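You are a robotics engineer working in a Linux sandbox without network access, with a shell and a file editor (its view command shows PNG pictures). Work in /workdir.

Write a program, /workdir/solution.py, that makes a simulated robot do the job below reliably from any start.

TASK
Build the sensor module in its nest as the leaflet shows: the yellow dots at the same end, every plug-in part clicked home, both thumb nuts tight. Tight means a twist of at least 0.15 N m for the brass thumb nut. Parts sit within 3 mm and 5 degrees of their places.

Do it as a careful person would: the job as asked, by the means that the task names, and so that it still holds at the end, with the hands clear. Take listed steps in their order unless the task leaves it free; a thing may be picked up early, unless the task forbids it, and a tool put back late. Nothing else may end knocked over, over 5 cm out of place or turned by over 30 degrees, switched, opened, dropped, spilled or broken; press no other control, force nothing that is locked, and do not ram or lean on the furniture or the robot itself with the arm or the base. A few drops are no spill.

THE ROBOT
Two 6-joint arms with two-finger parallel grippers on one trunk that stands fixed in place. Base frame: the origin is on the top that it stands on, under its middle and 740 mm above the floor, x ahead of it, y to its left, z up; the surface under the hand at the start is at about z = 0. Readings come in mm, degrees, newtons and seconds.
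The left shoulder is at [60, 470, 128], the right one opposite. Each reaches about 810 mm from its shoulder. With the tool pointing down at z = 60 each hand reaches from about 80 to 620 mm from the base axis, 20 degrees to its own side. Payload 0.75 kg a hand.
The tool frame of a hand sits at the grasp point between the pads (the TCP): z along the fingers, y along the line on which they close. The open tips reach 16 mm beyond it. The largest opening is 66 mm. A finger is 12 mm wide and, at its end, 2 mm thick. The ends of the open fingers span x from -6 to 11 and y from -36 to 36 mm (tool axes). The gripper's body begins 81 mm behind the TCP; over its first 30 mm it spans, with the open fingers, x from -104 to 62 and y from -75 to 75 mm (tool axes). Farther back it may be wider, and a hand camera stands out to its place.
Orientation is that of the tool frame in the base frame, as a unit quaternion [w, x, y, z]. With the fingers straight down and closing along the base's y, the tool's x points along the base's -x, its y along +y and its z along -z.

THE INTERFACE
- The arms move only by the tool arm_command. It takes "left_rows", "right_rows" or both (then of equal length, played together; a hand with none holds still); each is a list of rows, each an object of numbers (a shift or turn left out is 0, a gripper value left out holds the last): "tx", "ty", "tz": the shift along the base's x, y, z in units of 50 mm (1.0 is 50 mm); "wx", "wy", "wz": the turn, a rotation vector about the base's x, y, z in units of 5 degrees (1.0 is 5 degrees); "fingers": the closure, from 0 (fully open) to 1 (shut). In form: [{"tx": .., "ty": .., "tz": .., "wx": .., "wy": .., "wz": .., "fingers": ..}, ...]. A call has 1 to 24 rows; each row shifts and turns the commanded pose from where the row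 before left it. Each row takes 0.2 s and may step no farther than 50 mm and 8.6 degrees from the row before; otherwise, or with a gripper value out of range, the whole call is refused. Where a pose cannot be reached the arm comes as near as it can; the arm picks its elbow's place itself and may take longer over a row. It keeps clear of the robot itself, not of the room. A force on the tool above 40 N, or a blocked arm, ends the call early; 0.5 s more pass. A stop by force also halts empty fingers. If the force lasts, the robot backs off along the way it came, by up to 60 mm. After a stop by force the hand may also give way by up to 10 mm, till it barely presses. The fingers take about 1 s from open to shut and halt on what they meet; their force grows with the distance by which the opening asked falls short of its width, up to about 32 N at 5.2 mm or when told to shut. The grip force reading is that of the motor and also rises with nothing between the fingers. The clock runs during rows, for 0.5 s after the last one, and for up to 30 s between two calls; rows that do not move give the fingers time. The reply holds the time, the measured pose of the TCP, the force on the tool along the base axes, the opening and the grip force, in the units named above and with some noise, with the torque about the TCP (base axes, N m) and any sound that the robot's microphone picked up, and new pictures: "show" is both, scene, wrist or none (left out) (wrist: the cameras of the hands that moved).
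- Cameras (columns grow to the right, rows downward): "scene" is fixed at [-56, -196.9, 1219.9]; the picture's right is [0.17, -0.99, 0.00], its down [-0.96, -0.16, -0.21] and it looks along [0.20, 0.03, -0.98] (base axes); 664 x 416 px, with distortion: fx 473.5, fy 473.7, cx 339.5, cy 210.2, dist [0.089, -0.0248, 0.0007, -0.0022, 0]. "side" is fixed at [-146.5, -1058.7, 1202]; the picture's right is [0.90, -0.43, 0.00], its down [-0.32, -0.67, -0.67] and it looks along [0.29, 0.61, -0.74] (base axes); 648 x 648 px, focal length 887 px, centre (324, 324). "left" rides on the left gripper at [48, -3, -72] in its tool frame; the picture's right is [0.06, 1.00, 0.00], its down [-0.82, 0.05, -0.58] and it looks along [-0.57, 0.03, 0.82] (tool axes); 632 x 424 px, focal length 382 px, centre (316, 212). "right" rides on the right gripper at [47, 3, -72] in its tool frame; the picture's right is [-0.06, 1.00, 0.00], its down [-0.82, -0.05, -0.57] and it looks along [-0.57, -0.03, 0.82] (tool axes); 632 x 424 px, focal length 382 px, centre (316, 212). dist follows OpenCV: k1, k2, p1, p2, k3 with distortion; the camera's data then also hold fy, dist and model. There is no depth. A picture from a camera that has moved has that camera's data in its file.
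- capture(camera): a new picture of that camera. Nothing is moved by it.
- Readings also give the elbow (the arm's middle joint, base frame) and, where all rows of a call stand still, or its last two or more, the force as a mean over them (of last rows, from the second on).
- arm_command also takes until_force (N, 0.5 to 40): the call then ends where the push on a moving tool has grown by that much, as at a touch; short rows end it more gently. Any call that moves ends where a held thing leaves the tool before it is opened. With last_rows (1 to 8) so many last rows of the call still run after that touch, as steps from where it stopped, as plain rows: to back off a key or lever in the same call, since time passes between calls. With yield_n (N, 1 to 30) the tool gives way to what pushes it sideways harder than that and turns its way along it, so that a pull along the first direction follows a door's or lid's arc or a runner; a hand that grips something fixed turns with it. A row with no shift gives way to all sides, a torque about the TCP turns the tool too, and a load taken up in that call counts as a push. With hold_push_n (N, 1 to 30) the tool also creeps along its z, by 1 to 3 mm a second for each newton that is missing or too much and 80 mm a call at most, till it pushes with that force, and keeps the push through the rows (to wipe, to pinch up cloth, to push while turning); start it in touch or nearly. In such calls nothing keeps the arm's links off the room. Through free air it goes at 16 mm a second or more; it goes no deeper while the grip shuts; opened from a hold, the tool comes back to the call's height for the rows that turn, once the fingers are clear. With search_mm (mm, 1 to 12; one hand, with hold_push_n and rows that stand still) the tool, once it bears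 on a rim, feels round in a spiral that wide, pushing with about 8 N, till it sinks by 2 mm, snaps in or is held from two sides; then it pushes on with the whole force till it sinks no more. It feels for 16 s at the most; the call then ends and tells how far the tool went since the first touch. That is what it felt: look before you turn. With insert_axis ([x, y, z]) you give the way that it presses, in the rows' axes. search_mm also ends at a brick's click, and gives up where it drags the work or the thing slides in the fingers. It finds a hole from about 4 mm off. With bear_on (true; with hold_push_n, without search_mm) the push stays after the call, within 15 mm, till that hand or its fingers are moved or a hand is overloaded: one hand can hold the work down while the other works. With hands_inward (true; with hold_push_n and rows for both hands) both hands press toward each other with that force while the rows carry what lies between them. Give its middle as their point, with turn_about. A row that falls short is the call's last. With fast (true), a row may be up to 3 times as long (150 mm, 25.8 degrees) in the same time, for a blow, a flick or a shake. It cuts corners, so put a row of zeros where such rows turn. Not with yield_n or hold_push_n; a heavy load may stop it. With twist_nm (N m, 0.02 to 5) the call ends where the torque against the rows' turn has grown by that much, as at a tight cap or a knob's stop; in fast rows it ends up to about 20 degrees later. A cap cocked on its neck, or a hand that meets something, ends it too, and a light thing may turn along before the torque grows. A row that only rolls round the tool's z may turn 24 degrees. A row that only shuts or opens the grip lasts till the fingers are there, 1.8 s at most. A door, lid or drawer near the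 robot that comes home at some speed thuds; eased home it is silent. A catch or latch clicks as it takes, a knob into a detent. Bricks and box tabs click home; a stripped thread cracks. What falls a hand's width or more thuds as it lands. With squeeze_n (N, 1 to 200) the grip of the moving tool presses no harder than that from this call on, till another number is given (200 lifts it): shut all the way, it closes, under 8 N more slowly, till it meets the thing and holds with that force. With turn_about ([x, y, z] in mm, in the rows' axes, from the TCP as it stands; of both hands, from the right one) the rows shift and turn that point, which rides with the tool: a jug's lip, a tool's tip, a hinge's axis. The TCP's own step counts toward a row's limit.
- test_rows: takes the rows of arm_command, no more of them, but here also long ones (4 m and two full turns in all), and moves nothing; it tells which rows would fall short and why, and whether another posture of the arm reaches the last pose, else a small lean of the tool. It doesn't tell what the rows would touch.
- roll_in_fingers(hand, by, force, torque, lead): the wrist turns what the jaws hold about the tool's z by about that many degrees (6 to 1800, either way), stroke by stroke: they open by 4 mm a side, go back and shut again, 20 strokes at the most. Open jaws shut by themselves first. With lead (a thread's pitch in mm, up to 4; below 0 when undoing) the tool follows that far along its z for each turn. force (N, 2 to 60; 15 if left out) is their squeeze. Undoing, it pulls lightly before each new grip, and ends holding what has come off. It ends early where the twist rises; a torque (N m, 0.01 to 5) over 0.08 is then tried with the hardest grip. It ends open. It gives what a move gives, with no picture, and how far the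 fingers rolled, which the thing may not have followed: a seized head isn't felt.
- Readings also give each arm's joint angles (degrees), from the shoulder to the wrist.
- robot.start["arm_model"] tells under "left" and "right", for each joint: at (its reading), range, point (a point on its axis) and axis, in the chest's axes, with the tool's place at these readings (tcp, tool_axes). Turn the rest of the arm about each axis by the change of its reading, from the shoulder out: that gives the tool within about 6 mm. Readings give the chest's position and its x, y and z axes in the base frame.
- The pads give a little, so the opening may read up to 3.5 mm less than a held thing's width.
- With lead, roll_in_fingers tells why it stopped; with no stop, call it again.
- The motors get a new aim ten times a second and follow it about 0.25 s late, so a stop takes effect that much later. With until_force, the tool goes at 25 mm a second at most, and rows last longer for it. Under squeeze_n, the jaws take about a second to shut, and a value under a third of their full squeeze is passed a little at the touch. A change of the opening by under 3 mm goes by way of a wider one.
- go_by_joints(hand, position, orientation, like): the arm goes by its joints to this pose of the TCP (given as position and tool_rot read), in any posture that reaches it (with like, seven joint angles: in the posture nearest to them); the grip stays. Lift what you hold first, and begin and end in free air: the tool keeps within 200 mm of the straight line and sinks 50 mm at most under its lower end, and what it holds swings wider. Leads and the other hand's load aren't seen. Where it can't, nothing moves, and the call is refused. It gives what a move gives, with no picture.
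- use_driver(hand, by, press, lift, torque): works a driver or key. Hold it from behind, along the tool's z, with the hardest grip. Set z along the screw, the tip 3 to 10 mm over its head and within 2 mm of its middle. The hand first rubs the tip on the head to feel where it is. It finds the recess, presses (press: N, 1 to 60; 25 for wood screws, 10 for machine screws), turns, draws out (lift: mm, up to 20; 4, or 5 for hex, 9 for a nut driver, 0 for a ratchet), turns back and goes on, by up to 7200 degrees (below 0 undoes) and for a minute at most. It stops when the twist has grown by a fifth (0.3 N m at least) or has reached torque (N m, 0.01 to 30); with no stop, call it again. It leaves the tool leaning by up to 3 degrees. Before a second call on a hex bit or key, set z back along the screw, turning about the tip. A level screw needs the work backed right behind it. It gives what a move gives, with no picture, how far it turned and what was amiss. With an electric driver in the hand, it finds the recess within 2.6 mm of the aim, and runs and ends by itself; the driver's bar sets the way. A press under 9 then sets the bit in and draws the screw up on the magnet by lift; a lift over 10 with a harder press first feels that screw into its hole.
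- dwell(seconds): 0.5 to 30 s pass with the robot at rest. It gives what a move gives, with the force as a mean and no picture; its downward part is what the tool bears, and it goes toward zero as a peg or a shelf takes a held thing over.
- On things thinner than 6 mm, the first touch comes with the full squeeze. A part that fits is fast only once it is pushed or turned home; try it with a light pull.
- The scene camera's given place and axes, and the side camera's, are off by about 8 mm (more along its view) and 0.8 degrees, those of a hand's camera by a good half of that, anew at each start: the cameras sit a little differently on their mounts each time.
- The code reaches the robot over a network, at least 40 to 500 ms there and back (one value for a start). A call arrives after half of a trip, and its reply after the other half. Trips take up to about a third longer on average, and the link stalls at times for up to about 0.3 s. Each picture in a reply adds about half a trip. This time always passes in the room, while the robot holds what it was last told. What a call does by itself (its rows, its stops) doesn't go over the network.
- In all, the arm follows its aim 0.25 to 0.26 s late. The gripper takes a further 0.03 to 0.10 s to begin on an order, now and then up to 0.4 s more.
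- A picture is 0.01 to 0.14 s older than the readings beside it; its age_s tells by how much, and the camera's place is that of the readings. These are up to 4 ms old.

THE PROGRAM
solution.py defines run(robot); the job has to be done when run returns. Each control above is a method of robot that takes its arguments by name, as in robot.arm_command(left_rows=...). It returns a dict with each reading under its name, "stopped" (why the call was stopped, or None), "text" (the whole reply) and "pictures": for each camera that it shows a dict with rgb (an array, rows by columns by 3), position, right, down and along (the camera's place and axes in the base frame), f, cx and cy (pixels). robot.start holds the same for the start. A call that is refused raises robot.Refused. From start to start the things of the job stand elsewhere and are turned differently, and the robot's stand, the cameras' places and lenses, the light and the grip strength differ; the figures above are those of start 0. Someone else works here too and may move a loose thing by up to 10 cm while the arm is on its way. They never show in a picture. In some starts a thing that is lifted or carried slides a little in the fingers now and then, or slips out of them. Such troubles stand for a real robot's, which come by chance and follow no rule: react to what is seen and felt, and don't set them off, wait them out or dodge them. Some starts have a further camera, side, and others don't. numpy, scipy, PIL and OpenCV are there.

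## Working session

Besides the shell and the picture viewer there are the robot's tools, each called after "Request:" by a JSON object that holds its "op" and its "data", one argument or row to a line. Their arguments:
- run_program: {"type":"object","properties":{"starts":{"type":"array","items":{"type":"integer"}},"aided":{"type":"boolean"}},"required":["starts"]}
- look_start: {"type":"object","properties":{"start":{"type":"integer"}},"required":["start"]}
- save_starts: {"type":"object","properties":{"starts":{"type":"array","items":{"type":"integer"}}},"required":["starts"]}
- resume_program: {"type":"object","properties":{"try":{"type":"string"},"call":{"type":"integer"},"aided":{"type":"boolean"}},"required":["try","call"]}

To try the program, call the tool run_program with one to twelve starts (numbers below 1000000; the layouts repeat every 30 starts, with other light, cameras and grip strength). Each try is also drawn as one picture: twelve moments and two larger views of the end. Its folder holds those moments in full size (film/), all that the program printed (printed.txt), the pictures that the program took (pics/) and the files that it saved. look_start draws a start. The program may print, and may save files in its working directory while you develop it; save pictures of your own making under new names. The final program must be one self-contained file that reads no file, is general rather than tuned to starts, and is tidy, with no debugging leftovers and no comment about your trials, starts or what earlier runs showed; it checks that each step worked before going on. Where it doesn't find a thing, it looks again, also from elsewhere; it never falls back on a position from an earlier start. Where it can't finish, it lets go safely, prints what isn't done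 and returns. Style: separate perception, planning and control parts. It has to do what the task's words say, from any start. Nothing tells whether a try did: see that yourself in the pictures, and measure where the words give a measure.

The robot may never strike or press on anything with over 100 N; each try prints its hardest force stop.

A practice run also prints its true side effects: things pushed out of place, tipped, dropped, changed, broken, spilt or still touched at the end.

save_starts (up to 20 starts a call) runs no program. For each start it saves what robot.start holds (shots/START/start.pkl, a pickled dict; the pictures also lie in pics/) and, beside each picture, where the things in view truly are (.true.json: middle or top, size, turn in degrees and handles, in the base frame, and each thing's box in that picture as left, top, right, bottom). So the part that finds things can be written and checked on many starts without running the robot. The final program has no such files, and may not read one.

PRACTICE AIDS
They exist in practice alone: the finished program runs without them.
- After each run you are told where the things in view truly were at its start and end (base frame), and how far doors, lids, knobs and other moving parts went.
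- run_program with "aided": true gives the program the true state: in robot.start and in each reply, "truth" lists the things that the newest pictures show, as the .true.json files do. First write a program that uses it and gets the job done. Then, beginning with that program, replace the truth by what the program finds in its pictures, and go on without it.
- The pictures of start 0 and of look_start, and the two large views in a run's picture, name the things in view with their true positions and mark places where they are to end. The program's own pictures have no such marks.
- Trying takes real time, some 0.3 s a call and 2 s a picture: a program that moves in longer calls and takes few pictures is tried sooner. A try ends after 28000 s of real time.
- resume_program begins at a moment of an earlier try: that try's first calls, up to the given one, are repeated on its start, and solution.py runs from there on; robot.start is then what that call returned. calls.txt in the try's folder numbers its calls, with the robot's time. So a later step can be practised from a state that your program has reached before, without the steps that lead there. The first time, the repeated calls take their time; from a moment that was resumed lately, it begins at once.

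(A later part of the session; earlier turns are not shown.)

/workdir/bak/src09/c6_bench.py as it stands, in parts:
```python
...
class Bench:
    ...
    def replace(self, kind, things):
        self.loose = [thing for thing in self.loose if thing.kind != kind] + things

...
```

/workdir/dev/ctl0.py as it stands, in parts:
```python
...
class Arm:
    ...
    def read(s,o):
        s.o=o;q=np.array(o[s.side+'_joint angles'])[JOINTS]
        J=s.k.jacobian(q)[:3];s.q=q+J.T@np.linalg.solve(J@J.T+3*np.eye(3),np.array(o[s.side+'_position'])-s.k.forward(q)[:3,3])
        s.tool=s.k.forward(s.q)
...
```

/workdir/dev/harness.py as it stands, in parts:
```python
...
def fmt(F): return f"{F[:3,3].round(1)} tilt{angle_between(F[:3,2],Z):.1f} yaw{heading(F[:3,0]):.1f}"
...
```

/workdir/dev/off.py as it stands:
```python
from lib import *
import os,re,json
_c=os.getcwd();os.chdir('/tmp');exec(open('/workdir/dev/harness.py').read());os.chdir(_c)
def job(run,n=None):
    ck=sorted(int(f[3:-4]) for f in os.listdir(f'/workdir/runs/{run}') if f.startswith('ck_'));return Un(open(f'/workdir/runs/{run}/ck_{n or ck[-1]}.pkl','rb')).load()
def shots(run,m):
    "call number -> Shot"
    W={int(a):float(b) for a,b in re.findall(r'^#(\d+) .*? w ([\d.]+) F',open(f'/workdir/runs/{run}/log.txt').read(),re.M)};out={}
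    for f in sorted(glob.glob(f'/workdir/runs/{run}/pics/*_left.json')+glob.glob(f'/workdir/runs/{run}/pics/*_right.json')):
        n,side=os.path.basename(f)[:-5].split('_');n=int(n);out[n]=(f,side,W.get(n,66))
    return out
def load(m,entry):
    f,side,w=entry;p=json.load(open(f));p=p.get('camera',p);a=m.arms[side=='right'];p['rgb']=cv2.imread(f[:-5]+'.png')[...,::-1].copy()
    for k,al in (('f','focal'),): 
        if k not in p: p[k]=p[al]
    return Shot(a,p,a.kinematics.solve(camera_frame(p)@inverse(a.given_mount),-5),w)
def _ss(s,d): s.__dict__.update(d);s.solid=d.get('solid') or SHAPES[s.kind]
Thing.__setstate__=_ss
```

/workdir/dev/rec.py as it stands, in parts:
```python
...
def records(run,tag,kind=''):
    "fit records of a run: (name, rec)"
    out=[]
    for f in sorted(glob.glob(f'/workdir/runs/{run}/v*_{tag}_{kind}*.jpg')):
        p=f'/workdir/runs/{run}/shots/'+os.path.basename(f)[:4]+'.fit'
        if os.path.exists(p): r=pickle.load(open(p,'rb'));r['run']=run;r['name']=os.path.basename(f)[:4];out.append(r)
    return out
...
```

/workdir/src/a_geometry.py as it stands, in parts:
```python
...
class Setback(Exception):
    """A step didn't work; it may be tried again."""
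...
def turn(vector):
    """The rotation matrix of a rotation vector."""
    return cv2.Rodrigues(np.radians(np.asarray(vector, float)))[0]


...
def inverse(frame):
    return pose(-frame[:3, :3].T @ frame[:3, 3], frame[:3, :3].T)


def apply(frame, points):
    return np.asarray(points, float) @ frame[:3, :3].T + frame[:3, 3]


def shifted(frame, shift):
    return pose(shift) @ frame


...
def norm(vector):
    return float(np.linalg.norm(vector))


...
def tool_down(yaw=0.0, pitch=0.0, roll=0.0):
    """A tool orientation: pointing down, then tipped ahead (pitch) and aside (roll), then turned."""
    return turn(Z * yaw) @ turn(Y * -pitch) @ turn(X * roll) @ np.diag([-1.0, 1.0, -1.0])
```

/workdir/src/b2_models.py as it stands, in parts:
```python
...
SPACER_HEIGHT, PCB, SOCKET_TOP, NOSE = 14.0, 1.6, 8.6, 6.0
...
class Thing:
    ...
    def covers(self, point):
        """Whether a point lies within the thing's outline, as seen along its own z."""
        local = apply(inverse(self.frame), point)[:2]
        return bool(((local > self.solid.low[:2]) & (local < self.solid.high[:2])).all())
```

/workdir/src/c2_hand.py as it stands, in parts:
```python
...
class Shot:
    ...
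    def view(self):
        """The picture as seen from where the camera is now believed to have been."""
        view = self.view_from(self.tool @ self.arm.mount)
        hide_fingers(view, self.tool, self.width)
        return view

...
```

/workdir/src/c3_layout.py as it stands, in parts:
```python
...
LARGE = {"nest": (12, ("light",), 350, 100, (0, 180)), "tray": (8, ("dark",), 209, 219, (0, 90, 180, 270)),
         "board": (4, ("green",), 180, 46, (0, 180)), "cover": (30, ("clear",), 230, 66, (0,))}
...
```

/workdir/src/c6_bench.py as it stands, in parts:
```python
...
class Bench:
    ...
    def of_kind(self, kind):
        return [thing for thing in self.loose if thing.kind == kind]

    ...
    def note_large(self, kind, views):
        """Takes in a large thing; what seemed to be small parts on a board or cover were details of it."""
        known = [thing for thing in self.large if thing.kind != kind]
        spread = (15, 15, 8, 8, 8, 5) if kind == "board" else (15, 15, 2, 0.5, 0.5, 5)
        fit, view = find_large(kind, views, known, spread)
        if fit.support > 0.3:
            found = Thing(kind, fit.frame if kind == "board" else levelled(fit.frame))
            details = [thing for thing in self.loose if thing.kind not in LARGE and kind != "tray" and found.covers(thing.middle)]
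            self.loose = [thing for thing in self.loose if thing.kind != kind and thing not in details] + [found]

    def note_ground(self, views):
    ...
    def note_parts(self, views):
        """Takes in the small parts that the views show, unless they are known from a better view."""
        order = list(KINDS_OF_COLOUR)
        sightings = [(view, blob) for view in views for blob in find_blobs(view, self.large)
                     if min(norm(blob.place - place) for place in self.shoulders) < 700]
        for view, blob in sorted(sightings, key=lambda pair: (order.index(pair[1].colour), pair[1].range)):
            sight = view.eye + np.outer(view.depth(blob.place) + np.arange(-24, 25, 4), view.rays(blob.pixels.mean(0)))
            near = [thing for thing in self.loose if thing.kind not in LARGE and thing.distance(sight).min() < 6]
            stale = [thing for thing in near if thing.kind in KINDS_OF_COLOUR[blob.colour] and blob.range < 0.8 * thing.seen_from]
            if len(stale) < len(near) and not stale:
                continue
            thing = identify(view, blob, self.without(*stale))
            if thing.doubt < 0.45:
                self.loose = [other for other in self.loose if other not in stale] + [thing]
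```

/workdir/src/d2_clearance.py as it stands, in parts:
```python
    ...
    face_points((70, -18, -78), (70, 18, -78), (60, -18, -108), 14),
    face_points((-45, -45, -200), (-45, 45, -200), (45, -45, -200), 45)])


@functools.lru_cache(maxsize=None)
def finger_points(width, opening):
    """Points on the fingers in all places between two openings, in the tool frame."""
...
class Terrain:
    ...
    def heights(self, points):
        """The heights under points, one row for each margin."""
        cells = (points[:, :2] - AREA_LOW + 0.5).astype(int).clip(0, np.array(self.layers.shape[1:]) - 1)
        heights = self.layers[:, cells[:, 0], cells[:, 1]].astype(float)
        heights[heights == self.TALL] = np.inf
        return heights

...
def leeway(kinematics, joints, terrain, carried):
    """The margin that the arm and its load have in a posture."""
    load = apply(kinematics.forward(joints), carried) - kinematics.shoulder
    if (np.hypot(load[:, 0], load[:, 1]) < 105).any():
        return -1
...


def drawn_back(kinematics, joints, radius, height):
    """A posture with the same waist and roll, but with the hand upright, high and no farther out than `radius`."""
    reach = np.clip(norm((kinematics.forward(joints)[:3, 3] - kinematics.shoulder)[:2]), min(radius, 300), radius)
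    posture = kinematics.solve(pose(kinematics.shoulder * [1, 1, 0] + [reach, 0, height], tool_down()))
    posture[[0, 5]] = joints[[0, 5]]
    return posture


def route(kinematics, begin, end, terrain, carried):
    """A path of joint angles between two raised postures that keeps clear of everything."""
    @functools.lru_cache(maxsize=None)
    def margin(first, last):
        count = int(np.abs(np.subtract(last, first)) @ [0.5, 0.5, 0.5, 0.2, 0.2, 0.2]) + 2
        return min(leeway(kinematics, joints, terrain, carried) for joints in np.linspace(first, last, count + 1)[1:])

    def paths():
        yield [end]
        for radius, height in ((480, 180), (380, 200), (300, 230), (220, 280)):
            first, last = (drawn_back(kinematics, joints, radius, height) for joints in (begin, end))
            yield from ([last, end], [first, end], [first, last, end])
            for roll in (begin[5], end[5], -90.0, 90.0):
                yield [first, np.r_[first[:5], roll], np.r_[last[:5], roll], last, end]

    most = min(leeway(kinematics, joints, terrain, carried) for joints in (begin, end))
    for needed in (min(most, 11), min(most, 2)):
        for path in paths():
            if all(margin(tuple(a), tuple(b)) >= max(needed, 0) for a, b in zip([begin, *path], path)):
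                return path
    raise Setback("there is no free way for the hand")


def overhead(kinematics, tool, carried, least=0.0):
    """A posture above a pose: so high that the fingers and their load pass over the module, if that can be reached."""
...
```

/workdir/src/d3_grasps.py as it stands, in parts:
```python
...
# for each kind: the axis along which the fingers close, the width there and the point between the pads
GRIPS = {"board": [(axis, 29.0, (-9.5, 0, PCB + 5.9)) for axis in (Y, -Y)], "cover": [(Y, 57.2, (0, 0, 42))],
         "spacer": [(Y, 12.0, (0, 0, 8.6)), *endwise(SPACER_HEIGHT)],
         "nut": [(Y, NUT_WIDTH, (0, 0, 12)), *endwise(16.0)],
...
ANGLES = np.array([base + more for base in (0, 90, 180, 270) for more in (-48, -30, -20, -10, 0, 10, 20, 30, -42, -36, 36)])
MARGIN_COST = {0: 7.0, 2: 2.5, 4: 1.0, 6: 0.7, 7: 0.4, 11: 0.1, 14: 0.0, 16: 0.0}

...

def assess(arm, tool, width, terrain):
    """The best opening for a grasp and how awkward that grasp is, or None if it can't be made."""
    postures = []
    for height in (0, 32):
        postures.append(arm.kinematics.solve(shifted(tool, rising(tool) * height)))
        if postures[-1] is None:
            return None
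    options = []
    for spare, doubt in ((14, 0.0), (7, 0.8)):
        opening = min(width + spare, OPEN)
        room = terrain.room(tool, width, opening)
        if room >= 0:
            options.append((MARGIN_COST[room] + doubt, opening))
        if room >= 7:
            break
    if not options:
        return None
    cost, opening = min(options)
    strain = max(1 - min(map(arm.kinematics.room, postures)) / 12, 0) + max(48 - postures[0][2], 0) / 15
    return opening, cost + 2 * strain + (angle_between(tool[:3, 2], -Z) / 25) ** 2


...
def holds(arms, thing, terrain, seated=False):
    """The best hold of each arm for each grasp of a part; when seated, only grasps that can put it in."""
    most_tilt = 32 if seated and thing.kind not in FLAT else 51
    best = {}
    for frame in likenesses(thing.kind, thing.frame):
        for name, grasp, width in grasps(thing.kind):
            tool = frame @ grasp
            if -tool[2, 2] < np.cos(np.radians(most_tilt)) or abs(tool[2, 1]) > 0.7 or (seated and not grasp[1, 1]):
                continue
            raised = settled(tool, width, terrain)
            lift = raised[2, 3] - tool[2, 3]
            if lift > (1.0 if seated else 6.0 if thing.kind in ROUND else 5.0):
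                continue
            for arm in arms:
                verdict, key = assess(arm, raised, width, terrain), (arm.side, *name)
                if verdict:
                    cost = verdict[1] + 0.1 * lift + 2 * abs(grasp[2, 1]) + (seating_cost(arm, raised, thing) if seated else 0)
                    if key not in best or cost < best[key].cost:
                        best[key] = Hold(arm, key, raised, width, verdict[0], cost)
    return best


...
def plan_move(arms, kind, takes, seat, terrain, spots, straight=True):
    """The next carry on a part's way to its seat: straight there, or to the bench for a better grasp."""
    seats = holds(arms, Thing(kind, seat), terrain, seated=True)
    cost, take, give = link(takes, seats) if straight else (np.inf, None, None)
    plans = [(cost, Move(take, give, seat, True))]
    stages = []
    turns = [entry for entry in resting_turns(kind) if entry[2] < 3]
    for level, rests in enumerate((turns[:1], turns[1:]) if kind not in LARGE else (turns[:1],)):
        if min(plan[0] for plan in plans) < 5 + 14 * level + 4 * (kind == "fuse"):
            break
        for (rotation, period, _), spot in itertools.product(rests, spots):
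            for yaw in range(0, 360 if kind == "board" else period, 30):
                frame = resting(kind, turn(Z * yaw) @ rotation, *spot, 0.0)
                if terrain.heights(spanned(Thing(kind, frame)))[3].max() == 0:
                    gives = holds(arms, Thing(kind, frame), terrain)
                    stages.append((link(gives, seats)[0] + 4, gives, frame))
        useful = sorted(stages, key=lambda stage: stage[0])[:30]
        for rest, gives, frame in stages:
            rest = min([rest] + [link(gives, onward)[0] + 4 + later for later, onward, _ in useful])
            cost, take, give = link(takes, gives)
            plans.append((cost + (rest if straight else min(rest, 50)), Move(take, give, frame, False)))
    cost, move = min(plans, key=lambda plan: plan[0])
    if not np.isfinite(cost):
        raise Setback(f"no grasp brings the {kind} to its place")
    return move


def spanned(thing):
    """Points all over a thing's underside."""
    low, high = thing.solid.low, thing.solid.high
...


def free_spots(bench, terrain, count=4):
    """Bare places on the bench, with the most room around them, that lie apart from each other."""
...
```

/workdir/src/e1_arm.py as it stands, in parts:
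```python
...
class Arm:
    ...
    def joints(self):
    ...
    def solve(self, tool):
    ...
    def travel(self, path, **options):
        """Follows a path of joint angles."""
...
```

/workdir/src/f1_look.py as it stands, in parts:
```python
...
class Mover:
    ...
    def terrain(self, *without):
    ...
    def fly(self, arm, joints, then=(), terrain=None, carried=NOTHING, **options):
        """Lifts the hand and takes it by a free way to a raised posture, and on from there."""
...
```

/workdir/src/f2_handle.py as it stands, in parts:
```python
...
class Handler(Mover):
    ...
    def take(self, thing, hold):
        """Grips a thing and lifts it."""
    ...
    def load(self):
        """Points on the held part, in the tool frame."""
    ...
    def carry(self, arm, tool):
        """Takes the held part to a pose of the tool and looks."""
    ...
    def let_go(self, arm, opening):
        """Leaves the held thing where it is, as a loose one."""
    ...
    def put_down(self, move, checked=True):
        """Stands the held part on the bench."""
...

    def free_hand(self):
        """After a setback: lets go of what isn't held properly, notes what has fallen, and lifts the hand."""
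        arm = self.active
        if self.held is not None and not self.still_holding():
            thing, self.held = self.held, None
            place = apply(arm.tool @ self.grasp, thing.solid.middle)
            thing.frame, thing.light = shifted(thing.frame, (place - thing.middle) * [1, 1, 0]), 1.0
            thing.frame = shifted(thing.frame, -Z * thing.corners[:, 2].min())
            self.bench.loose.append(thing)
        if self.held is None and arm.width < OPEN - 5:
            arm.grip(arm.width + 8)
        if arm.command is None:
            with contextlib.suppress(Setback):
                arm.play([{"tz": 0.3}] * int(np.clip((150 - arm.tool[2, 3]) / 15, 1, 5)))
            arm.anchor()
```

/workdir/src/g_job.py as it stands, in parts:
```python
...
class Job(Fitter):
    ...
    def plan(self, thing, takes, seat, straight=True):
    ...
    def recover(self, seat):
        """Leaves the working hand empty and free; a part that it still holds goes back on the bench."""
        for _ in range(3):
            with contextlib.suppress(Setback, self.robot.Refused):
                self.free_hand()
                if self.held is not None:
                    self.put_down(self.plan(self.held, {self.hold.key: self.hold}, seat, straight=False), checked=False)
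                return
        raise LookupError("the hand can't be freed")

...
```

View /tmp/m.png

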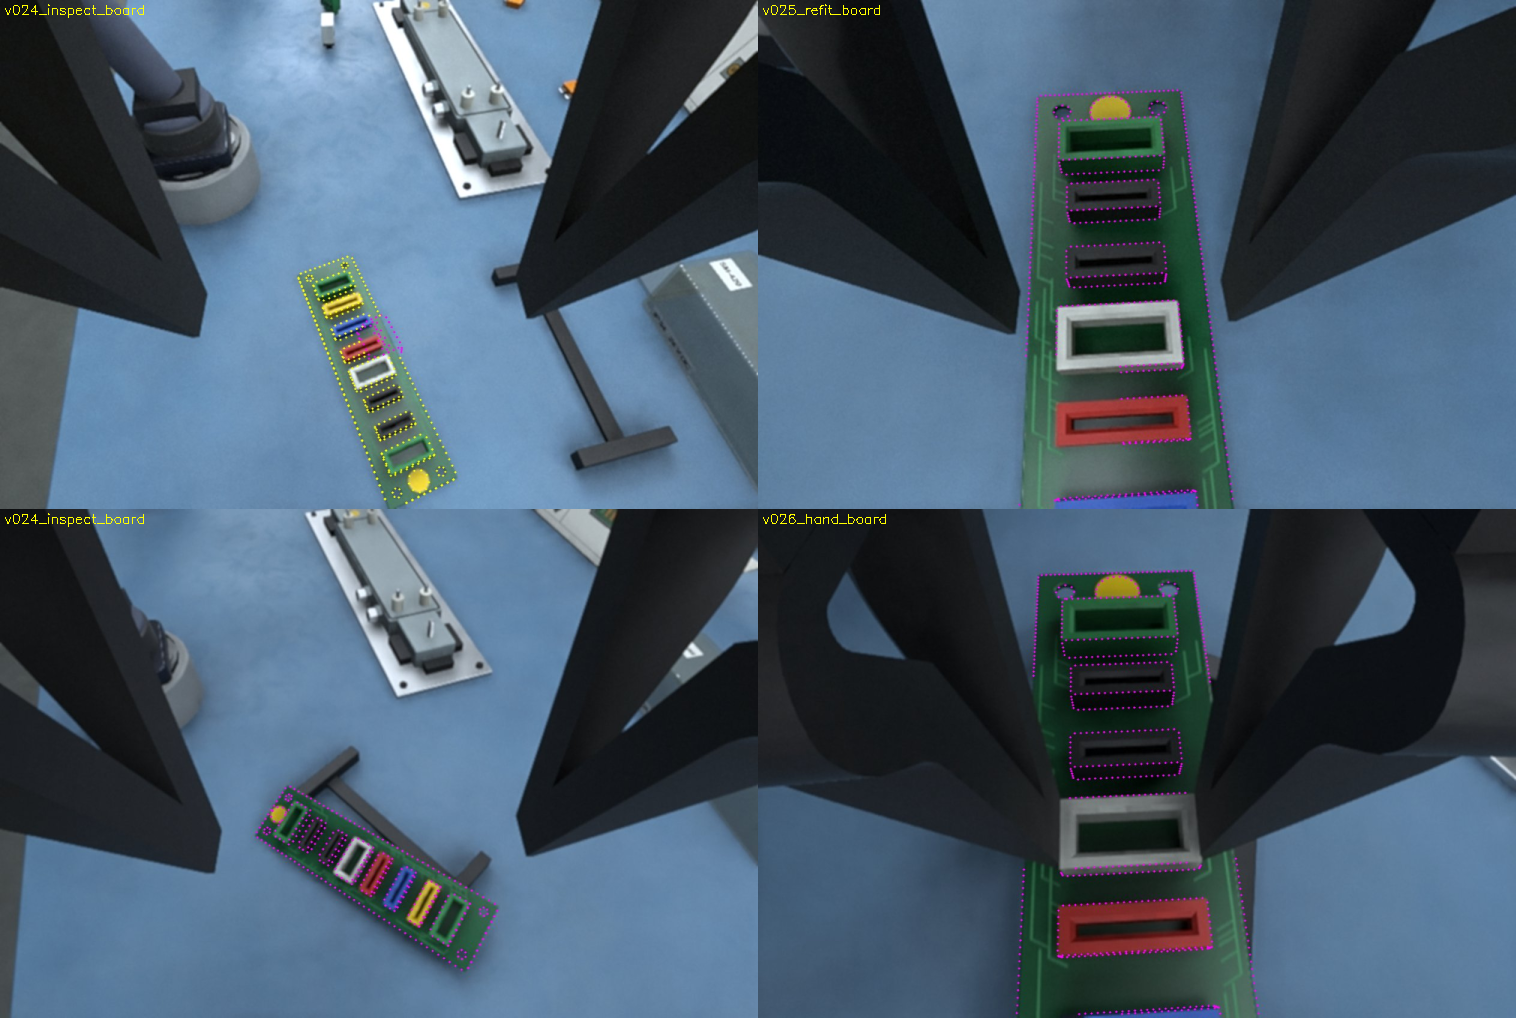

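```bash
cd /workdir/dev && cat > t82.py <<'P'
from rec import *
m=job(sys.argv[1]);b=m.bench.of_kind('board')[0];T=m.terrain(b);seat=m.steps[0]
print([s for s in free_spots(m.bench,T)])
tk=holds(m.arms,b,T);mv=m.plan(b,tk,seat);print(mv.take.key,fmt(mv.goal))
k=mv.take.arm.kinematics;load=apply(inverse(mv.take.tool),spanned(b))
A=overhead(k,shifted(mv.take.tool,Z*30),load);B=overhead(k,shifted(mv.give.tool,Z*22),load,15)
print(A,B,leeway(k,A,T,load),leeway(k,B,T,load))
print([leeway(k,j,T,load) for j in np.linspace(A,B,30)])
for radius, height in ((480, 180), (380, 200), (300, 230), (220, 280)):
    f,l=(drawn_back(k,j,radius,height) for j in (A,B))
    for a,c in ((A,f),(f,l),(l,B)): print(radius,[leeway(k,j,T,load) for j in np.linspace(a,c,12)])
P
python3 t82.py 031_start44
```

```text
[array([84., 88.]), array([100., -68.]), array([356., 708.]), array([428., 616.])]
('right', 1, np.int64(-20)) [268.3  94.8  42. ] tilt0.0 yaw-90.7
[ 71.49 -31.98 140.55   6.77  49.47 -61.48] [ 67.69  42.54  46.87   7.6   72.04 -22.75] 16 16
[16, 16, 16, 16, 16, 16, 16, 16, 16, 16, 16, 16, 16, 16, 16, 16, 16, 16, 16, 16, 16, 16, 16, 16, 16, 16, 16, 16, 16, 16]
480 [16, 16, 16, 16, 16, 16, 16, 16, 16, 16, 16, 16]
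480 [16, 16, 16, 16, 16, 16, 16, 16, 16, 16, 16, 16]
480 [16, 16, 16, 16, 16, 16, 16, 16, 16, 16, 16, 16]
380 [16, 16, 16, 16, 16, 16, 16, 16, 16, 16, 16, 16]
380 [16, 16, 16, 16, 16, 16, 16, 16, 16, 16, 16, 16]
380 [16, 16, 16, 16, 16, 16, 16, 16, 16, 16, 16, 16]
300 [16, 16, 16, 16, 16, 16, 16, 16, 16, 16, 16, 16]
300 [16, 16, 16, 16, 16, 16, 16, 16, 16, 16, 16, 16]
300 [16, 16, 16, 16, 16, 16, 16, 16, 16, 16, 16, 16]
220 [16, 16, 16, 16, 16, 16, 16, 16, 16, 16, 16, 16]
220 [16, 16, 16, 16, 16, 16, 16, 16, 16, 16, 16, 16]
220 [16, 16, 16, 16, 16, 16, 16, 16, 16, 16, 16, 16]
```

```bash
cd /workdir/dev && sed -i "s/^m=job(sys.argv\[1\]);b=m.bench.of_kind('board')\[0\];/m=job(sys.argv[1]);b=m.bench.of_kind('board')[0];b.frame=records(sys.argv[1],'refit','board')[0]['thing'][1];/" t82.py && python3 t82.py 031_start44
```

```text
[array([84., 88.]), array([100., -68.]), array([356., 708.]), array([428., 616.])]
('right', 1, np.int64(10)) [84. 88.  0.] tilt0.0 yaw180.0
[ 94.16 -16.05 128.5  -23.81  71.59 -22.62] [82.46 48.97 33.5  10.03 98.73 83.88] 16 16
[16, 16, 16, 16, 16, 16, 16, 16, 16, 16, 16, 11, 4, 2, -1, -1, -1, -1, 0, 7, -1, -1, -1, -1, -1, -1, 2, 4, 16, 16]
480 [16, 16, 16, 16, 16, 16, 16, 16, 16, 16, 16, 16]
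480 [16, 16, 11, 11, 16, 2, 2, -1, 2, 7, -1, -1]
480 [-1, -1, -1, -1, 0, 4, 11, 16, 16, 16, 16, 16]
380 [16, 16, 16, 16, 16, 16, 16, 16, 16, 16, 16, 16]
380 [16, 16, 16, 16, 16, 16, 16, 16, 16, 16, 16, 16]
380 [16, 16, 4, -1, -1, -1, -1, -1, 7, 16, 16, 16]
300 [16, 16, 16, 16, 16, 16, 16, 16, 16, 16, 16, 16]
300 [16, 16, 16, 16, 16, 16, 16, 16, 16, 16, 16, 16]
300 [16, 16, 16, 16, 11, -1, -1, -1, -1, 11, 16, 16]
220 [16, 16, 16, 16, 16, 16, 16, 16, 16, 16, 16, 16]
220 [16, 16, 16, 16, 16, 16, 16, 16, 16, 16, 16, 16]
220 [16, 16, 16, 16, 16, 16, -1, -1, -1, 0, 16, 16]
```

```bash
cd /workdir/dev && cat > t83.py <<'P'
from rec import *
d=pickle.load(open('/workdir/runs/032_start38/self.pkl','rb'));D=[]
for lean,side,roll,z,rs,text in d:
    rows=[(rs[int(n)-3],why,float(s)) for n,why,s in re.findall(r'row (\d+): ([^;\n]*); short by ([\d.]+)',text) if int(n)>=3]
    if rows and 'body' in rows[0][1] and not(side==45 and roll==0) and not(lean==15 and roll==0): D.append((turn(X*side)@tool_down(0,lean)@turn(Z*roll),np.array([rows[0][0]+rows[0][2],0,z]),(lean,side,roll,z)))
def pts(a,b,z0,z1): return np.array(list(itertools.product(np.linspace(-a,a,3),np.linspace(-b,b,5),np.linspace(z0,z1,3))))
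def res(p):
    P=pts(*p[:4]);out=[]
    for R,t,_ in D:
        W=P@R.T+t;out.append((np.hypot(W[:,0],W[:,1])-p[4]-p[5]*(W[:,2]-100)/100).min())
    return np.array(out)
for fix in (0,1):
    f=least_squares(lambda p:res(np.r_[p[:5],p[5]*fix]),[21,53,-53,-116,118,0],loss='soft_l1');r=res(np.r_[f.x[:5],f.x[5]*fix]);print(f.x,r.std(),r.min(),r.max())
    print([(k,round(x,1)) for (_,_,k),x in zip(D,r) if abs(x)>4])
P
python3 t83.py
```

```text
[  14.82   46.23  -38.58 -114.89  126.03    0.  ] 5.526285230769359 -13.848704443740914 11.771759973569417
[((0, 0, -150, 20), np.float64(5.1)), ((0, 0, -150, 60), np.float64(-5.5)), ((0, 0, -120, 60), np.float64(-9.0)), ((0, 0, -90, 60), np.float64(-7.3)), ((0, 0, -60, 60), np.float64(-11.0)), ((0, 0, -30, 20), np.float64(4.2)), ((0, 0, -30, 60), np.float64(-8.4)), ((0, 0, 0, 60), np.float64(-13.8)), ((0, 0, 30, 20), np.float64(6.1)), ((0, 0, 30, 60), np.float64(-6.4)), ((0, 0, 60, 60), np.float64(-9.0)), ((0, 0, 90, 60), np.float64(-7.3)), ((0, 0, 120, 60), np.float64(-12.0)), ((0, 0, 150, 60), np.float64(-8.4)), ((-15, 0, -150, 60), np.float64(-4.3)), ((-15, 0, -120, 60), np.float64(-8.4)), ((-15, 0, -90, 60), np.float64(-7.7)), ((-15, 0, -60, 60), np.float64(-11.4)), ((-15, 0, -30, 60), np.float64(-4.3)), ((-15, 0, 0, 20), np.float64(-6.4)), ((-15, 0, 0, 60), np.float64(-5.4)), ((-15, 0, 60, 60), np.float64(-7.4)), ((-15, 0, 90, 60), np.float64(-7.7)), ((-15, 0, 120, 60), np.float64(-10.4)), ((-15, 0, 150, 60), np.float64(-6.2)), ((-30, 0, -30, 60), np.float64(7.2)), ((-30, 0, 0, 60), np.float64(8.4)), ((-30, 0, 30, 20), np.float64(6.2)), ((-30, 0, 30, 60), np.float64(9.1)), ((0, 25, -150, 25), np.float64(5.3)), ((0, 25, -120, 25), np.float64(9.0)), ((0, 25, -90, 25), np.float64(8.8)), ((0, 25, 0, 25), np.float64(-5.8)), ((0, 25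, 30, 25), np.float64(5.3)), ((0, 25, 60, 25), np.float64(7.0)), ((0, 25, 90, 25), np.float64(11.8)), ((0, -25, -90, 25), np.float64(8.8)), ((0, -25, -60, 25), np.float64(6.0)), ((0, -25, -30, 25), np.float64(4.4)), ((0, -25, 120, 25), np.float64(6.0)), ((0, 45, -90, 25), np.float64(11.8)), ((0, 45, -60, 25), np.float64(6.1)), ((0, 45, 60, 25), np.float64(7.1)), ((0, 45, 90, 25), np.float64(11.8)), ((0, 45, 120, 25), np.float64(4.1)), ((15, 0, -30, 25), np.float64(-4.0)), ((15, 0, 30, 25), np.float64(-9.8))]
[  13.41   44.15  -33.26 -369.72  120.45  -20.64] 4.711018816714043 -9.95735558364327 14.926783361493653
[((0, 0, -60, 60), np.float64(-4.3)), ((0, 0, 0, 20), np.float64(-4.5)), ((0, 0, 0, 60), np.float64(-8.3)), ((0, 0, 120, 60), np.float64(-5.3)), ((-15, 0, -90, 20), np.float64(-4.0)), ((-15, 0, -60, 20), np.float64(-4.3)), ((-15, 0, -60, 60), np.float64(-4.0)), ((-15, 0, 0, 20), np.float64(-10.0)), ((-15, 0, 90, 20), np.float64(-4.0)), ((-15, 0, 120, 20), np.float64(-4.3)), ((-30, 0, -150, 60), np.float64(9.1)), ((-30, 0, -120, 60), np.float64(7.0)), ((-30, 0, -90, 60), np.float64(10.2)), ((-30, 0, -60, 60), np.float64(6.0)), ((-30, 0, -30, 60), np.float64(13.0)), ((-30, 0, 0, 20), np.float64(-6.6)), ((-30, 0, 0, 60), np.float64(11.6)), ((-30, 0, 30, 60), np.float64(14.9)), ((-30, 0, 60, 60), np.float64(9.0)), ((-30, 0, 90, 60), np.float64(7.2)), ((-30, 0, 120, 20), np.float64(-4.2)), ((-30, 0, 120, 60), np.float64(6.0)), ((-30, 0, 150, 60), np.float64(7.2)), ((0, 25, -120, 25), np.float64(6.5)), ((0, 25, -90, 25), np.float64(7.9)), ((0, 25, 0, 25), np.float64(-7.3)), ((0, 25, 60, 25), np.float64(4.5)), ((0, 25, 90, 25), np.float64(10.8)), ((0, -25, -90, 25), np.float64(7.9)), ((0, 45, -150, 25), np.float64(-6.9)), ((0, 45, -90, 25), np.float64(9.7)), ((0, 45, -60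, 25), np.float64(4.5)), ((0, 45, 30, 25), np.float64(-6.0)), ((0, 45, 90, 25), np.float64(9.7)), ((15, 0, 30, 25), np.float64(-6.8))]
```

```bash
cd /workdir/dev && cat >> t83.py <<'P'
print('sphere')
def res(p):
    P=pts(*p[:4]);out=[]
    for R,t,_ in D:
        W=P@R.T+t;out.append(np.linalg.norm(W-[p[6],0,p[5]],axis=1).min()-p[4])
    return np.array(out)
for x0 in ([21,53,-53,-116,118,60,0],[21,53,-70,-116,80,60,40],[21,53,-53,-116,118,100,0]):
    f=least_squares(res,x0,loss='soft_l1');r=res(f.x);print(f.x,r.std(),r.min(),r.max())
    print([(k,round(x)) for (_,_,k),x in zip(D,r) if abs(x)>4])
P
python3 t83.py | sed -n '/sphere/,$p'
```

```text
sphere
[    9.33    46.38   -36.64  -451.74  2576.54  -310.71 -2421.32] 4.5477608260731 -9.824722273431234 15.192040762768102
[((0, 0, -90, 60), -4), ((0, 0, -60, 60), -6), ((0, 0, -30, 60), -5), ((0, 0, 0, 60), -5), ((0, 0, 30, 20), 4), ((0, 0, 90, 20), -4), ((0, 0, 90, 60), -4), ((0, 0, 120, 60), -7), ((0, 0, 150, 60), -5), ((-15, 0, -90, 20), -5), ((-15, 0, -60, 60), -5), ((-15, 0, 0, 20), -4), ((-15, 0, 90, 20), -5), ((-30, 0, -150, 60), 7), ((-30, 0, -120, 60), 6), ((-30, 0, -90, 60), 8), ((-30, 0, -60, 60), 6), ((-30, 0, -30, 60), 11), ((-30, 0, 0, 60), 15), ((-30, 0, 30, 20), 4), ((-30, 0, 30, 60), 13), ((-30, 0, 60, 60), 8), ((-30, 0, 90, 60), 5), ((-30, 0, 120, 60), 6), ((-30, 0, 150, 60), 5), ((0, 25, -120, 25), 6), ((0, 25, -90, 25), 5), ((0, 25, -60, 25), 4), ((0, 25, 0, 25), -5), ((0, 25, 90, 25), 8), ((0, -25, -150, 25), 4), ((0, -25, -90, 25), 5), ((0, -25, 30, 25), 5), ((0, -25, 150, 25), -6), ((0, 45, -150, 25), -10), ((0, 45, -90, 25), 6), ((0, 45, -60, 25), 5), ((0, 45, -30, 25), 5), ((0, 45, 30, 25), -9), ((0, 45, 90, 25), 6), ((0, 45, 150, 25), 7), ((15, 0, -30, 25), -4), ((15, 0, 30, 25), -10)]
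[   -9.4     46.44   -36.52  -927.11  2736.94  -338.54 -2579.47] 4.550972461439515 -9.91206180227482 15.224839699112636
[((0, 0, -90, 60), -4), ((0, 0, -60, 60), -5), ((0, 0, -30, 60), -5), ((0, 0, 0, 60), -5), ((0, 0, 30, 20), 4), ((0, 0, 90, 20), -4), ((0, 0, 90, 60), -4), ((0, 0, 120, 60), -6), ((0, 0, 150, 60), -5), ((-15, 0, -90, 20), -5), ((-15, 0, -60, 60), -5), ((-15, 0, 0, 20), -4), ((-15, 0, 90, 20), -5), ((-30, 0, -150, 60), 7), ((-30, 0, -120, 60), 7), ((-30, 0, -90, 60), 8), ((-30, 0, -60, 60), 6), ((-30, 0, -30, 60), 11), ((-30, 0, 0, 60), 15), ((-30, 0, 30, 20), 4), ((-30, 0, 30, 60), 13), ((-30, 0, 60, 60), 9), ((-30, 0, 90, 60), 5), ((-30, 0, 120, 60), 6), ((-30, 0, 150, 60), 5), ((0, 25, -120, 25), 6), ((0, 25, -90, 25), 5), ((0, 25, -60, 25), 4), ((0, 25, 0, 25), -5), ((0, 25, 90, 25), 8), ((0, -25, -150, 25), 4), ((0, -25, -90, 25), 5), ((0, -25, 30, 25), 5), ((0, -25, 150, 25), -6), ((0, 45, -150, 25), -10), ((0, 45, -90, 25), 6), ((0, 45, -60, 25), 5), ((0, 45, -30, 25), 5), ((0, 45, 30, 25), -9), ((0, 45, 90, 25), 6), ((0, 45, 150, 25), 7), ((15, 0, -30, 25), -4), ((15, 0, 30, 25), -10)]
[   0.     34.55  -49.13 -233.7   239.5    34.87  -90.26] 6.15419314785432 -10.651592032376186 16.81873175158003
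[((0, 0, -90, 20), -9), ((0, 0, -90, 60), -7), ((0, 0, -60, 60), -4), ((0, 0, 0, 20), -8), ((0, 0, 0, 60), -10), ((0, 0, 90, 20), -10), ((0, 0, 90, 60), -7), ((0, 0, 120, 20), -5), ((0, 0, 120, 60), -5), ((-15, 0, -90, 20), -8), ((-15, 0, 0, 20), -10), ((-15, 0, 30, 60), 4), ((-15, 0, 90, 20), -8), ((-30, 0, -150, 60), 11), ((-30, 0, -120, 60), 11), ((-30, 0, -90, 60), 10), ((-30, 0, -60, 60), 10), ((-30, 0, -30, 60), 15), ((-30, 0, 0, 20), -5), ((-30, 0, 0, 60), 13), ((-30, 0, 30, 20), 5), ((-30, 0, 30, 60), 17), ((-30, 0, 60, 60), 13), ((-30, 0, 90, 20), -5), ((-30, 0, 90, 60), 7), ((-30, 0, 120, 60), 10), ((-30, 0, 150, 60), 9), ((0, 25, -120, 25), 5), ((0, 25, 0, 25), -11), ((0, -25, 0, 25), -7), ((0, -25, 90, 25), -4), ((0, -25, 150, 25), -5), ((0, 45, -150, 25), -6), ((0, 45, 30, 25), -5), ((15, 0, -150, 25), 11), ((15, 0, -120, 25), 15), ((15, 0, -90, 25), 9), ((15, 0, -60, 25), 12), ((15, 0, -30, 25), 7), ((15, 0, 60, 25), 14), ((15, 0, 90, 25), 10), ((15, 0, 120, 25), 13), ((15, 0, 150, 25), 10)]
```

```bash
cd /workdir && python3 - <<'P'
def sub(p,old,new):
    s=open(p).read();assert s.count(old)==1,(p,old,s.count(old));open(p,'w').write(s.replace(old,new))
# phantom details
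sub('src/c6_bench.py','''        """Takes in a large thing; what seemed to be small parts on a board or cover were details of it."""
''','''        """Takes in a large thing, if the views show it."""
''')
sub('src/c6_bench.py','''            details = [thing for thing in self.loose if thing.kind not in LARGE and kind != "tray" and found.covers(thing.middle)]
            self.loose = [thing for thing in self.loose if thing.kind != kind and thing not in details] + [found]
''','''            self.loose = [thing for thing in self.loose if thing.kind != kind] + [found]
''')
sub('src/c6_bench.py','''        """Takes in the small parts that the views show, unless they are known from a better view."""
''','''        """Takes in the small parts that the views show, unless they are known from a better view or are mere details."""
''')
sub('src/c6_bench.py','''                self.loose = [other for other in self.loose if other not in stale] + [thing]
''','''                self.loose = [other for other in self.loose if other not in stale] + [thing]
        detailed = self.of_kind("board") + self.of_kind("cover")
        self.loose = [thing for thing in self.loose
                      if thing.kind in LARGE or not any(other.covers(thing.middle) for other in detailed)]
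''')
# routes
sub('src/d2_clearance.py','''                yield [first, np.r_[first[:5], roll], np.r_[last[:5], roll], last, end]
''','''                yield [first, np.r_[first[:5], roll], np.r_[last[:5], roll], last, end]
        for angle in (12, 24):
            first, last = (np.r_[joints[0] - np.clip(joints[0], -angle, angle), joints[1:]] for joints in (begin, end))
            yield from ([last, end], [first, end], [first, last, end])
''')
sub('src/d2_clearance.py','''    """A path of joint angles between two raised postures that keeps clear of everything."""
''','''    """A path of joint angles between two raised postures that keeps clear of everything: straight, drawn back or round the front."""
''')
sub('src/d2_clearance.py','''def drawn_back(''','''def own_room(kinematics, tool):
    """About how far the gripper's body is from meeting the arm's own base."""
    points = apply(tool, CORE_POINTS) - kinematics.shoulder
    return np.hypot(points[:, 0], points[:, 1]).min() - 126


def drawn_back(''')
sub('src/d2_clearance.py','''(45, -45, -200), 45)])
''','''(45, -45, -200), 45)])
CORE_POINTS = np.array(list(itertools.product((-15, 15), (-46, -23, 0, 23, 46), (-39, -115))))
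''')
p='src/d3_grasps.py'
sub(p,'''GRIPS = {"board": [(axis, 29.0, (-9.5, 0, PCB + 5.9)) for axis in (Y, -Y)], "cover": [(Y, 57.2, (0, 0, 42))],
''','''GRIPS = {"board": [(axis, width, (-9.5, 0, PCB + 5.9)) for axis, width in ((Y, 29.0), (-Y, 29.0), (X, 46.6), (-X, 46.6))],
         "cover": [(Y, 57.2, (0, 0, 42))],
''')
sub(p,'''MARGIN_COST = {''','''# by how much the fingers may open beyond a part's width, and the cost of that; they have less room between sockets
SPARES, SPARES_BETWEEN_SOCKETS = ((14, 0.0), (7, 0.8)), ((5, 3.0),)
MARGIN_COST = {''')
sub(p,'''def assess(arm, tool, width, terrain):''','''def assess(arm, tool, width, spares, terrain):''')
sub(p,'''            return None
    options = []
    for spare, doubt in ((14, 0.0), (7, 0.8)):''','''            return None
    crowding, options = max(12 - own_room(arm.kinematics, tool), 0), []
    for spare, doubt in spares:''')
sub(p,'''    if not options:
        return None
    cost, opening''','''    if not options or crowding > 26:
        return None
    cost, opening''')
sub(p,'''return opening, cost + 2 * strain + (''','''return opening, cost + 2 * strain + (crowding / 5) ** 2 + (''')
sub(p,'''            for arm in arms:
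                verdict, key = assess(arm, raised, width, terrain), (arm.side, *name)''','''            spares = SPARES_BETWEEN_SOCKETS if thing.kind == "board" and not grasp[1, 1] else SPARES
            for arm in arms:
                verdict, key = assess(arm, raised, width, spares, terrain), (arm.side, *name)''')
sub(p,'''    cost, move = min(plans, key=lambda plan: plan[0])
    if not np.isfinite(cost):
        raise Setback(f"no grasp brings the {kind} to its place")
    return move
''','''    for cost, move in sorted(plans, key=lambda plan: plan[0])[:12]:
        if np.isfinite(cost) and passable(move, kind, terrain):
            return move
    raise Setback(f"no grasp brings the {kind} to its place")


def passable(move, kind, terrain):
    """Whether there is a free way for a carry."""
    kinematics, load = move.take.arm.kinematics, apply(inverse(move.give.tool), spanned(Thing(kind, move.goal)))
    with contextlib.suppress(Setback):
        return bool(route(kinematics, *(overhead(kinematics, hold.tool, load) for hold in (move.take, move.give)), terrain, load))
    return False
''')
sub('src/f2_handle.py','''    def free_hand(self):''','''    def set_down(self):
        """Lowers the held part onto whatever is under it, and lets go."""
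        arm = self.active
        points = apply(arm.tool, np.vstack([self.load(), finger_points(arm.width, self.hold.opening)]))
        drop = max((points[:, 2] - self.terrain().heights(points)[0]).min(), 0)
        arm.travel([arm.solve(shifted(arm.tool, -Z * drop * share)) for share in (0.5, 1)], stride=12)
        self.let_go(arm, self.hold.opening)

    def free_hand(self):''')
p='src/g_job.py'
sub(p,'''        for _ in range(3):
            with contextlib.suppress(Setback, self.robot.Refused):
                self.free_hand()
                if self.held is not None:
                    self.put_down(''','''        for last_resort in (False, False, True):
            with contextlib.suppress(Setback, self.robot.Refused):
                self.free_hand()
                if self.held is not None and last_resort:
                    self.set_down()
                elif self.held is not None:
                    self.put_down(''')
sub(p,'''            self.free_hand()
            self.fly(self.active''','''            self.free_hand()
            if self.held is not None:
                self.set_down()
            self.fly(self.active''')
P
cd dev; cat > t84.py <<'P'
from rec import *
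for run in sys.argv[1:]:
    cks=sorted(int(f[3:-4]) for f in os.listdir(f'/workdir/runs/{run}') if f.startswith('ck_'))
    m=job(run,cks[4]);m.bench.note_parts([]);b=m.bench.of_kind('board')[0]
    r=records(run,'refit','board')
    if r: b.frame=r[0]['thing'][1]
    T=m.terrain(b);seat=m.steps[0];t=time.process_time()
    tk=holds(m.arms,b,T)
    try: mv=m.plan(b,tk,seat);print(run,fmt(b.frame),mv.take.key[0],*map(int,mv.take.key[1:]),'final' if mv.final else fmt(mv.goal),round(mv.take.cost,1),round(mv.give.cost,1),'own',round(own_room(mv.take.arm.kinematics,mv.take.tool)),round(time.process_time()-t,1))
    except Setback as e: print(run,e,{(k[0][0],k[1],int(k[2])):round(h.cost,1) for k,h in tk.items()})
P
python3 t84.py $(cd ../runs; ls -d 031* 030* 029* 027* | while read d; do [ $(ls $d/ck_* 2>/dev/null | wc -l) -ge 5 ] && echo $d; done)
```

```text
027_start15 [ 201.1 -518.2   14.9] tilt4.8 yaw-121.6 right 3 20 [144. -84.   0.] tilt0.0 yaw90.0 5.3 3.6 own 25 0.9
027_start16 [  74.8 -263.5    6.2] tilt15.0 yaw173.1 right 2 20 [ 88. -88.   0.] tilt0.0 yaw90.0 4.7 3.6 own 72 0.9
027_start18 [ 247.7 -439.3   11.4] tilt8.4 yaw-112.6 right 1 10 final 1.7 0.2 own 32 0.1
027_start19 [ 193.9 -277.8    4.8] tilt1.0 yaw44.0 right 0 10 final 0.5 0.2 own 92 0.1
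027_start21 [ 167.4 -326.4    4.4] tilt1.8 yaw169.7 right 1 20 [ 84. -88.   0.] tilt0.0 yaw180.0 2.4 0.6 own 22 1.2
027_start22 [ 304.4 -367.3    8.1] tilt18.2 yaw-86.8 right 0 0 final 0.5 0.0 own 112 0.1
027_start23 [ 139.5 -269.3    0.1] tilt0.5 yaw138.3 right 0 10 final 1.8 0.2 own 43 0.1
027_start28 [ 277.4 -360.8   11.1] tilt33.5 yaw-2.5 right 0 20 final 3.2 0.6 own 112 0.1
029_start1 [  15.2 -265.3    0.1] tilt0.2 yaw-149.1 right 1 10 final 0.4 0.2 own 44 0.1
029_start13 [  96.6 -149.4    0.8] tilt0.2 yaw11.5 right 0 20 final 0.6 0.6 own 152 0.1
029_start20 [ 316.1 -208.1    2.6] tilt3.8 yaw-65.4 right 0 0 final 0.0 0.0 own 197 0.1
029_start24 [  94.5 -183.1   -0.9] tilt0.9 yaw-107.4 right 1 0 final 0.0 0.0 own 157 0.1
029_start25 [ 142.7 -273.9    0.1] tilt0.8 yaw-67.5 right 0 -10 final 0.1 0.2 own 57 0.1
029_start26 [ 106.6 -245.7    0.4] tilt1.2 yaw-73.0 right 1 0 final 0.0 0.0 own 82 0.1
029_start27 [ 107.2 -228.3    1.1] tilt1.1 yaw-123.5 right 0 0 final 0.0 0.0 own 97 0.1
029_start29 [ 402.9 -236.7   -0.6] tilt0.7 yaw78.8 right 0 0 final 0.0 0.0 own 243 0.1
029_start3 [   9.6 -250.3    1.8] tilt0.3 yaw92.1 right 0 10 final 0.2 0.2 own 83 0.1
030_start13 [  96.3 -149.6    0.7] tilt0.2 yaw11.5 right 0 20 final 0.6 0.6 own 152 0.1
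030_start16 [  73.9 -262.5    8.3] tilt18.1 yaw173.1 right 1 -36 [ 88. -88.   0.] tilt0.0 yaw0.0 4.3 2.1 own 14 1.1
030_start17 [  80.7 -276.7   11.5] tilt21.2 yaw-24.7 right 1 20 final 3.1 0.6 own 17 0.1
030_start20 [ 316.6 -207.8    2.7] tilt3.5 yaw-65.4 right 0 0 final 0.0 0.0 own 197 0.1
030_start21 [ 166.8 -326.3    3.7] tilt1.9 yaw169.9 right 0 -10 final 1.4 0.2 own 11 0.1
030_start26 [ 105.3 -246.    -0.1] tilt1.1 yaw-73.0 right 1 0 final 0.0 0.0 own 82 0.1
030_start28 [ 279.7 -356.7   11.9] tilt31.3 yaw-2.4 right 0 0 final 1.6 0.0 own 99 0.1
030_start5 [ 106.8 -290.     8.7] tilt6.2 yaw-161.3 right 0 -10 final 1.2 0.2 own 19 0.1
030_start6 [ 103.9 -304.9   -2.5] tilt0.3 yaw-156.1 right 1 10 final 1.3 0.3 own 18 0.1
030_start7 [ 104.7 -202.7    0.6] tilt0.8 yaw100.2 right 0 20 final 0.6 0.6 own 130 0.1
031_start37 [ 104.1 -202.6    0.2] tilt1.0 yaw100.2 right 0 20 final 0.6 0.6 own 130 0.1
031_start38 [  62.8 -315.1   -0.8] tilt0.1 yaw-165.6 right 2 10 [ 84. -88.   0.] tilt0.0 yaw90.0 4.5 3.2 own 21 1.0
031_start39 [ 111.3 -275.3    0.7] tilt0.4 yaw-111.3 right 1 0 final 0.7 0.0 own 72 0.1
031_start43 [  96.3 -150.6    0.9] tilt0.2 yaw11.3 right 0 20 final 0.7 0.6 own 151 0.1
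031_start44 [ 132.7 -231.4   13.5] tilt18.4 yaw-53.8 right 1 10 [84. 88.  0.] tilt0.0 yaw180.0 0.8 0.2 own 85 1.2
031_start45 [ 201.  -518.4   14. ] tilt5.5 yaw-121.6 right 3 20 [148. -84.   0.] tilt0.0 yaw90.0 4.0 3.6 own 24 0.6
031_start47 [  80.9 -279.9   11.9] tilt20.7 yaw-24.1 right 1 20 final 3.2 0.6 own 14 0.1
031_start50 [ 316.1 -206.6    2.7] tilt3.3 yaw-65.3 right 0 0 final 0.0 0.0 own 197 0.1
031_start58 [ 277.9 -360.1   12.2] tilt32.8 yaw-2.5 right 0 0 final 1.7 0.0 own 97 0.1
```

```bash
cd /workdir/dev && cat t62.py t60.py | head -70
```

```text
from rec import *
import collections
rng=np.random.default_rng(int(sys.argv[1]));tot=collections.Counter();bad=collections.Counter();t0=time.time();B=[]
runs=sorted(os.path.basename(d) for p in ('025','027','029') for d in glob.glob(f'/workdir/runs/{p}*'))
for run in runs[int(sys.argv[1])%2::2]:
    ck=min(int(f[3:-4]) for f in os.listdir(f'/workdir/runs/{run}') if f.startswith('ck_'));m=job(run,ck)
    for a in m.arms:
        a.kinematics.limits[2,1]=156+a.offsets[2]
    for t in [t for t in m.bench.loose if t.kind not in LARGE]:
        T=m.terrain(t)
        if not holds(m.arms,t,T): print('AS IS',run,t.kind,t.middle.round(),t.frame[2,:3].round(1))
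        if t.kind in CARD_COLOURS: continue
        T2=Terrain([o for o in m.bench.without(t) if o.kind!='arm base'])
        for k in range(3):
            d=rng.uniform(60,80)*turn(Z*rng.uniform(0,360))[:,0];F=shifted(t.frame,d);u=t.at(F);F=shifted(F,Z*(floor_under(u.middle,m.bench.large)-u.corners[:,2].min()));u=t.at(F)
            h=T2.heights(spanned(u))[1];low=u.corners[:,2].min()
            if h.max()>low+.5 or h.min()<low-.5 or min(norm(u.middle[:2]-s[:2]) for s in m.bench.shoulders)<85 or u.middle[0]<-20 or u.middle[0]>620 or u.middle[1]>640: continue
            tot[t.kind]+=1;tk=holds(m.arms,u,T)
            if not tk:
                bad[t.kind]+=1;B.append((run,ck,t.kind,t.middle,u.frame));print(run,t.kind,u.middle.round(),u.frame[2,:3].round(1),[(o.kind,round(float(o.distance(u.middle)[0]))) for o in m.bench.without(t) if o.distance(u.middle)[0]<(35 if o.kind!='leaflet' else 80)])
print(tot,bad,time.time()-t0);pickle.dump(B,open(f'/tmp/bad{sys.argv[1]}.pkl','wb'))
from rec import *
run,n,kind=sys.argv[1],int(sys.argv[2]),sys.argv[3];near=np.array(eval(sys.argv[4]),float)
m=job(run,n);b=min(m.bench.of_kind(kind),key=lambda t:norm(t.middle[:2]-near));print(fmt(b.frame),b.middle,b.frame[:3,2]);T=m.terrain(b)
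print([(t.kind,t.middle.round(),round(heading(t.frame[:3,0]))) for t in m.bench.things if norm(t.middle[:2]-near)<260])
tk=holds(m.arms,b,T);print('takes',{(k[0][0],k[1],int(k[2])):round(h.cost,1) for k,h in tk.items()})
for a in m.arms:
  k=a.kinematics
  for fi,F in enumerate(likenesses(kind,b.frame)[:2]):
   for name,gr,w in grasps(kind):
    t=F@gr
    if -t[2,2]>.62 and abs(t[2,1])<.7 and k.solve(t,-50) is not None:
        s=settled(t,w,T);print(a.side[0],fi,name[0],int(name[1]),'tilt',round(angle_between(t[:3,2],-Z)),k.solve(t,-50).round(),k.solve(t) is not None,k.solve(shifted(s,Z*32)) is not None,'fingers',T.margin(apply(s,finger_points(w,w+7))),'body',T.margin(apply(s,BODY_POINTS)-6*Z),'lift',(s-t)[2,3].round(1))
```

```bash
cd /workdir/dev && (python3 t62.py 0 > /tmp/a0 & python3 t62.py 1 > /tmp/a1; wait; cat /tmp/a0 /tmp/a1 | cut -c1-250)
```

```text
025_start11 relay [ 390. -788.   16.] [ 0. -0. -1.] []
025_start11 spacer [ 552. -795.    6.] [-1. -0. -0.] [('relay', 29)]
025_start11 spacer [ 568. -807.    6.] [-1. -0. -0.] []
025_start11 relay [ 138. -425.    7.] [-1. -0.  0.] [('arm base', 1)]
025_start14 spacer [ 429. -666.    6.] [-1.  0.  0.] []
025_start4 plug [ 99. 391.  12.] [-0. -0.  1.] [('arm base', 6)]
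027_start19 relay [151. 484.  16.] [ 0. -0.  1.] [('arm base', 10)]
027_start22 fuse [ 45. 358.   4.] [-1.  0. -0.] [('arm base', 2)]
029_start13 spacer [162. 472.   7.] [ 0. -0.  1.] [('arm base', 1)]
029_start29 spacer [322. 301.  15.] [0. 0. 1.] [('tray', 7), ('blue card', 11), ('plug', 11)]
Counter({'spacer': 131, 'fuse': 50, 'relay': 44, 'plug': 42, 'nut': 42}) Counter({'spacer': 5, 'relay': 3, 'plug': 1, 'fuse': 1}) 55.83457350730896
AS IS 025_start10 relay [ 255. -507.    7.] [-1.  0.  0.]
025_start12 plug [127. 409.  12.] [-0. -0.  1.] [('arm base', 6)]
025_start2 spacer [ 320. -805.    7.] [0. 0. 1.] []
025_start2 spacer [ 370. -863.    7.] [0. 0. 1.] []
025_start2 spacer [ 500. -817.    6.] [-1. -0. -0.] [('relay', 16)]
AS IS 025_start2 relay [-53.  12.  15.] [-0. -0.  1.]
AS IS 025_start2 spacer [ 626. -799.    6.] [-1. -0.  0.]
025_start2 spacer [ 575. -835.    6.] [-1. -0.  0.] []
025_start2 relay [ 521. -857.    7.] [-1. -0.  0.] []
025_start9 relay [ 619. -772.   14.] [-0.  1. -0.] []
AS IS 029_start20 relay [585. 136.   7.] [-1. -0. -0.]
029_start20 relay [523. 180.   7.] [-1. -0. -0.] [('leaflet', 46), ('nut', 20)]
029_start3 relay [ 170. -520.    7.] [-1. -0. -0.] [('arm base', 10)]
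Counter({'spacer': 123, 'relay': 58, 'fuse': 56, 'nut': 47, 'plug': 41}) Counter({'spacer': 4, 'relay': 4, 'plug': 1}) 55.66533017158508
```

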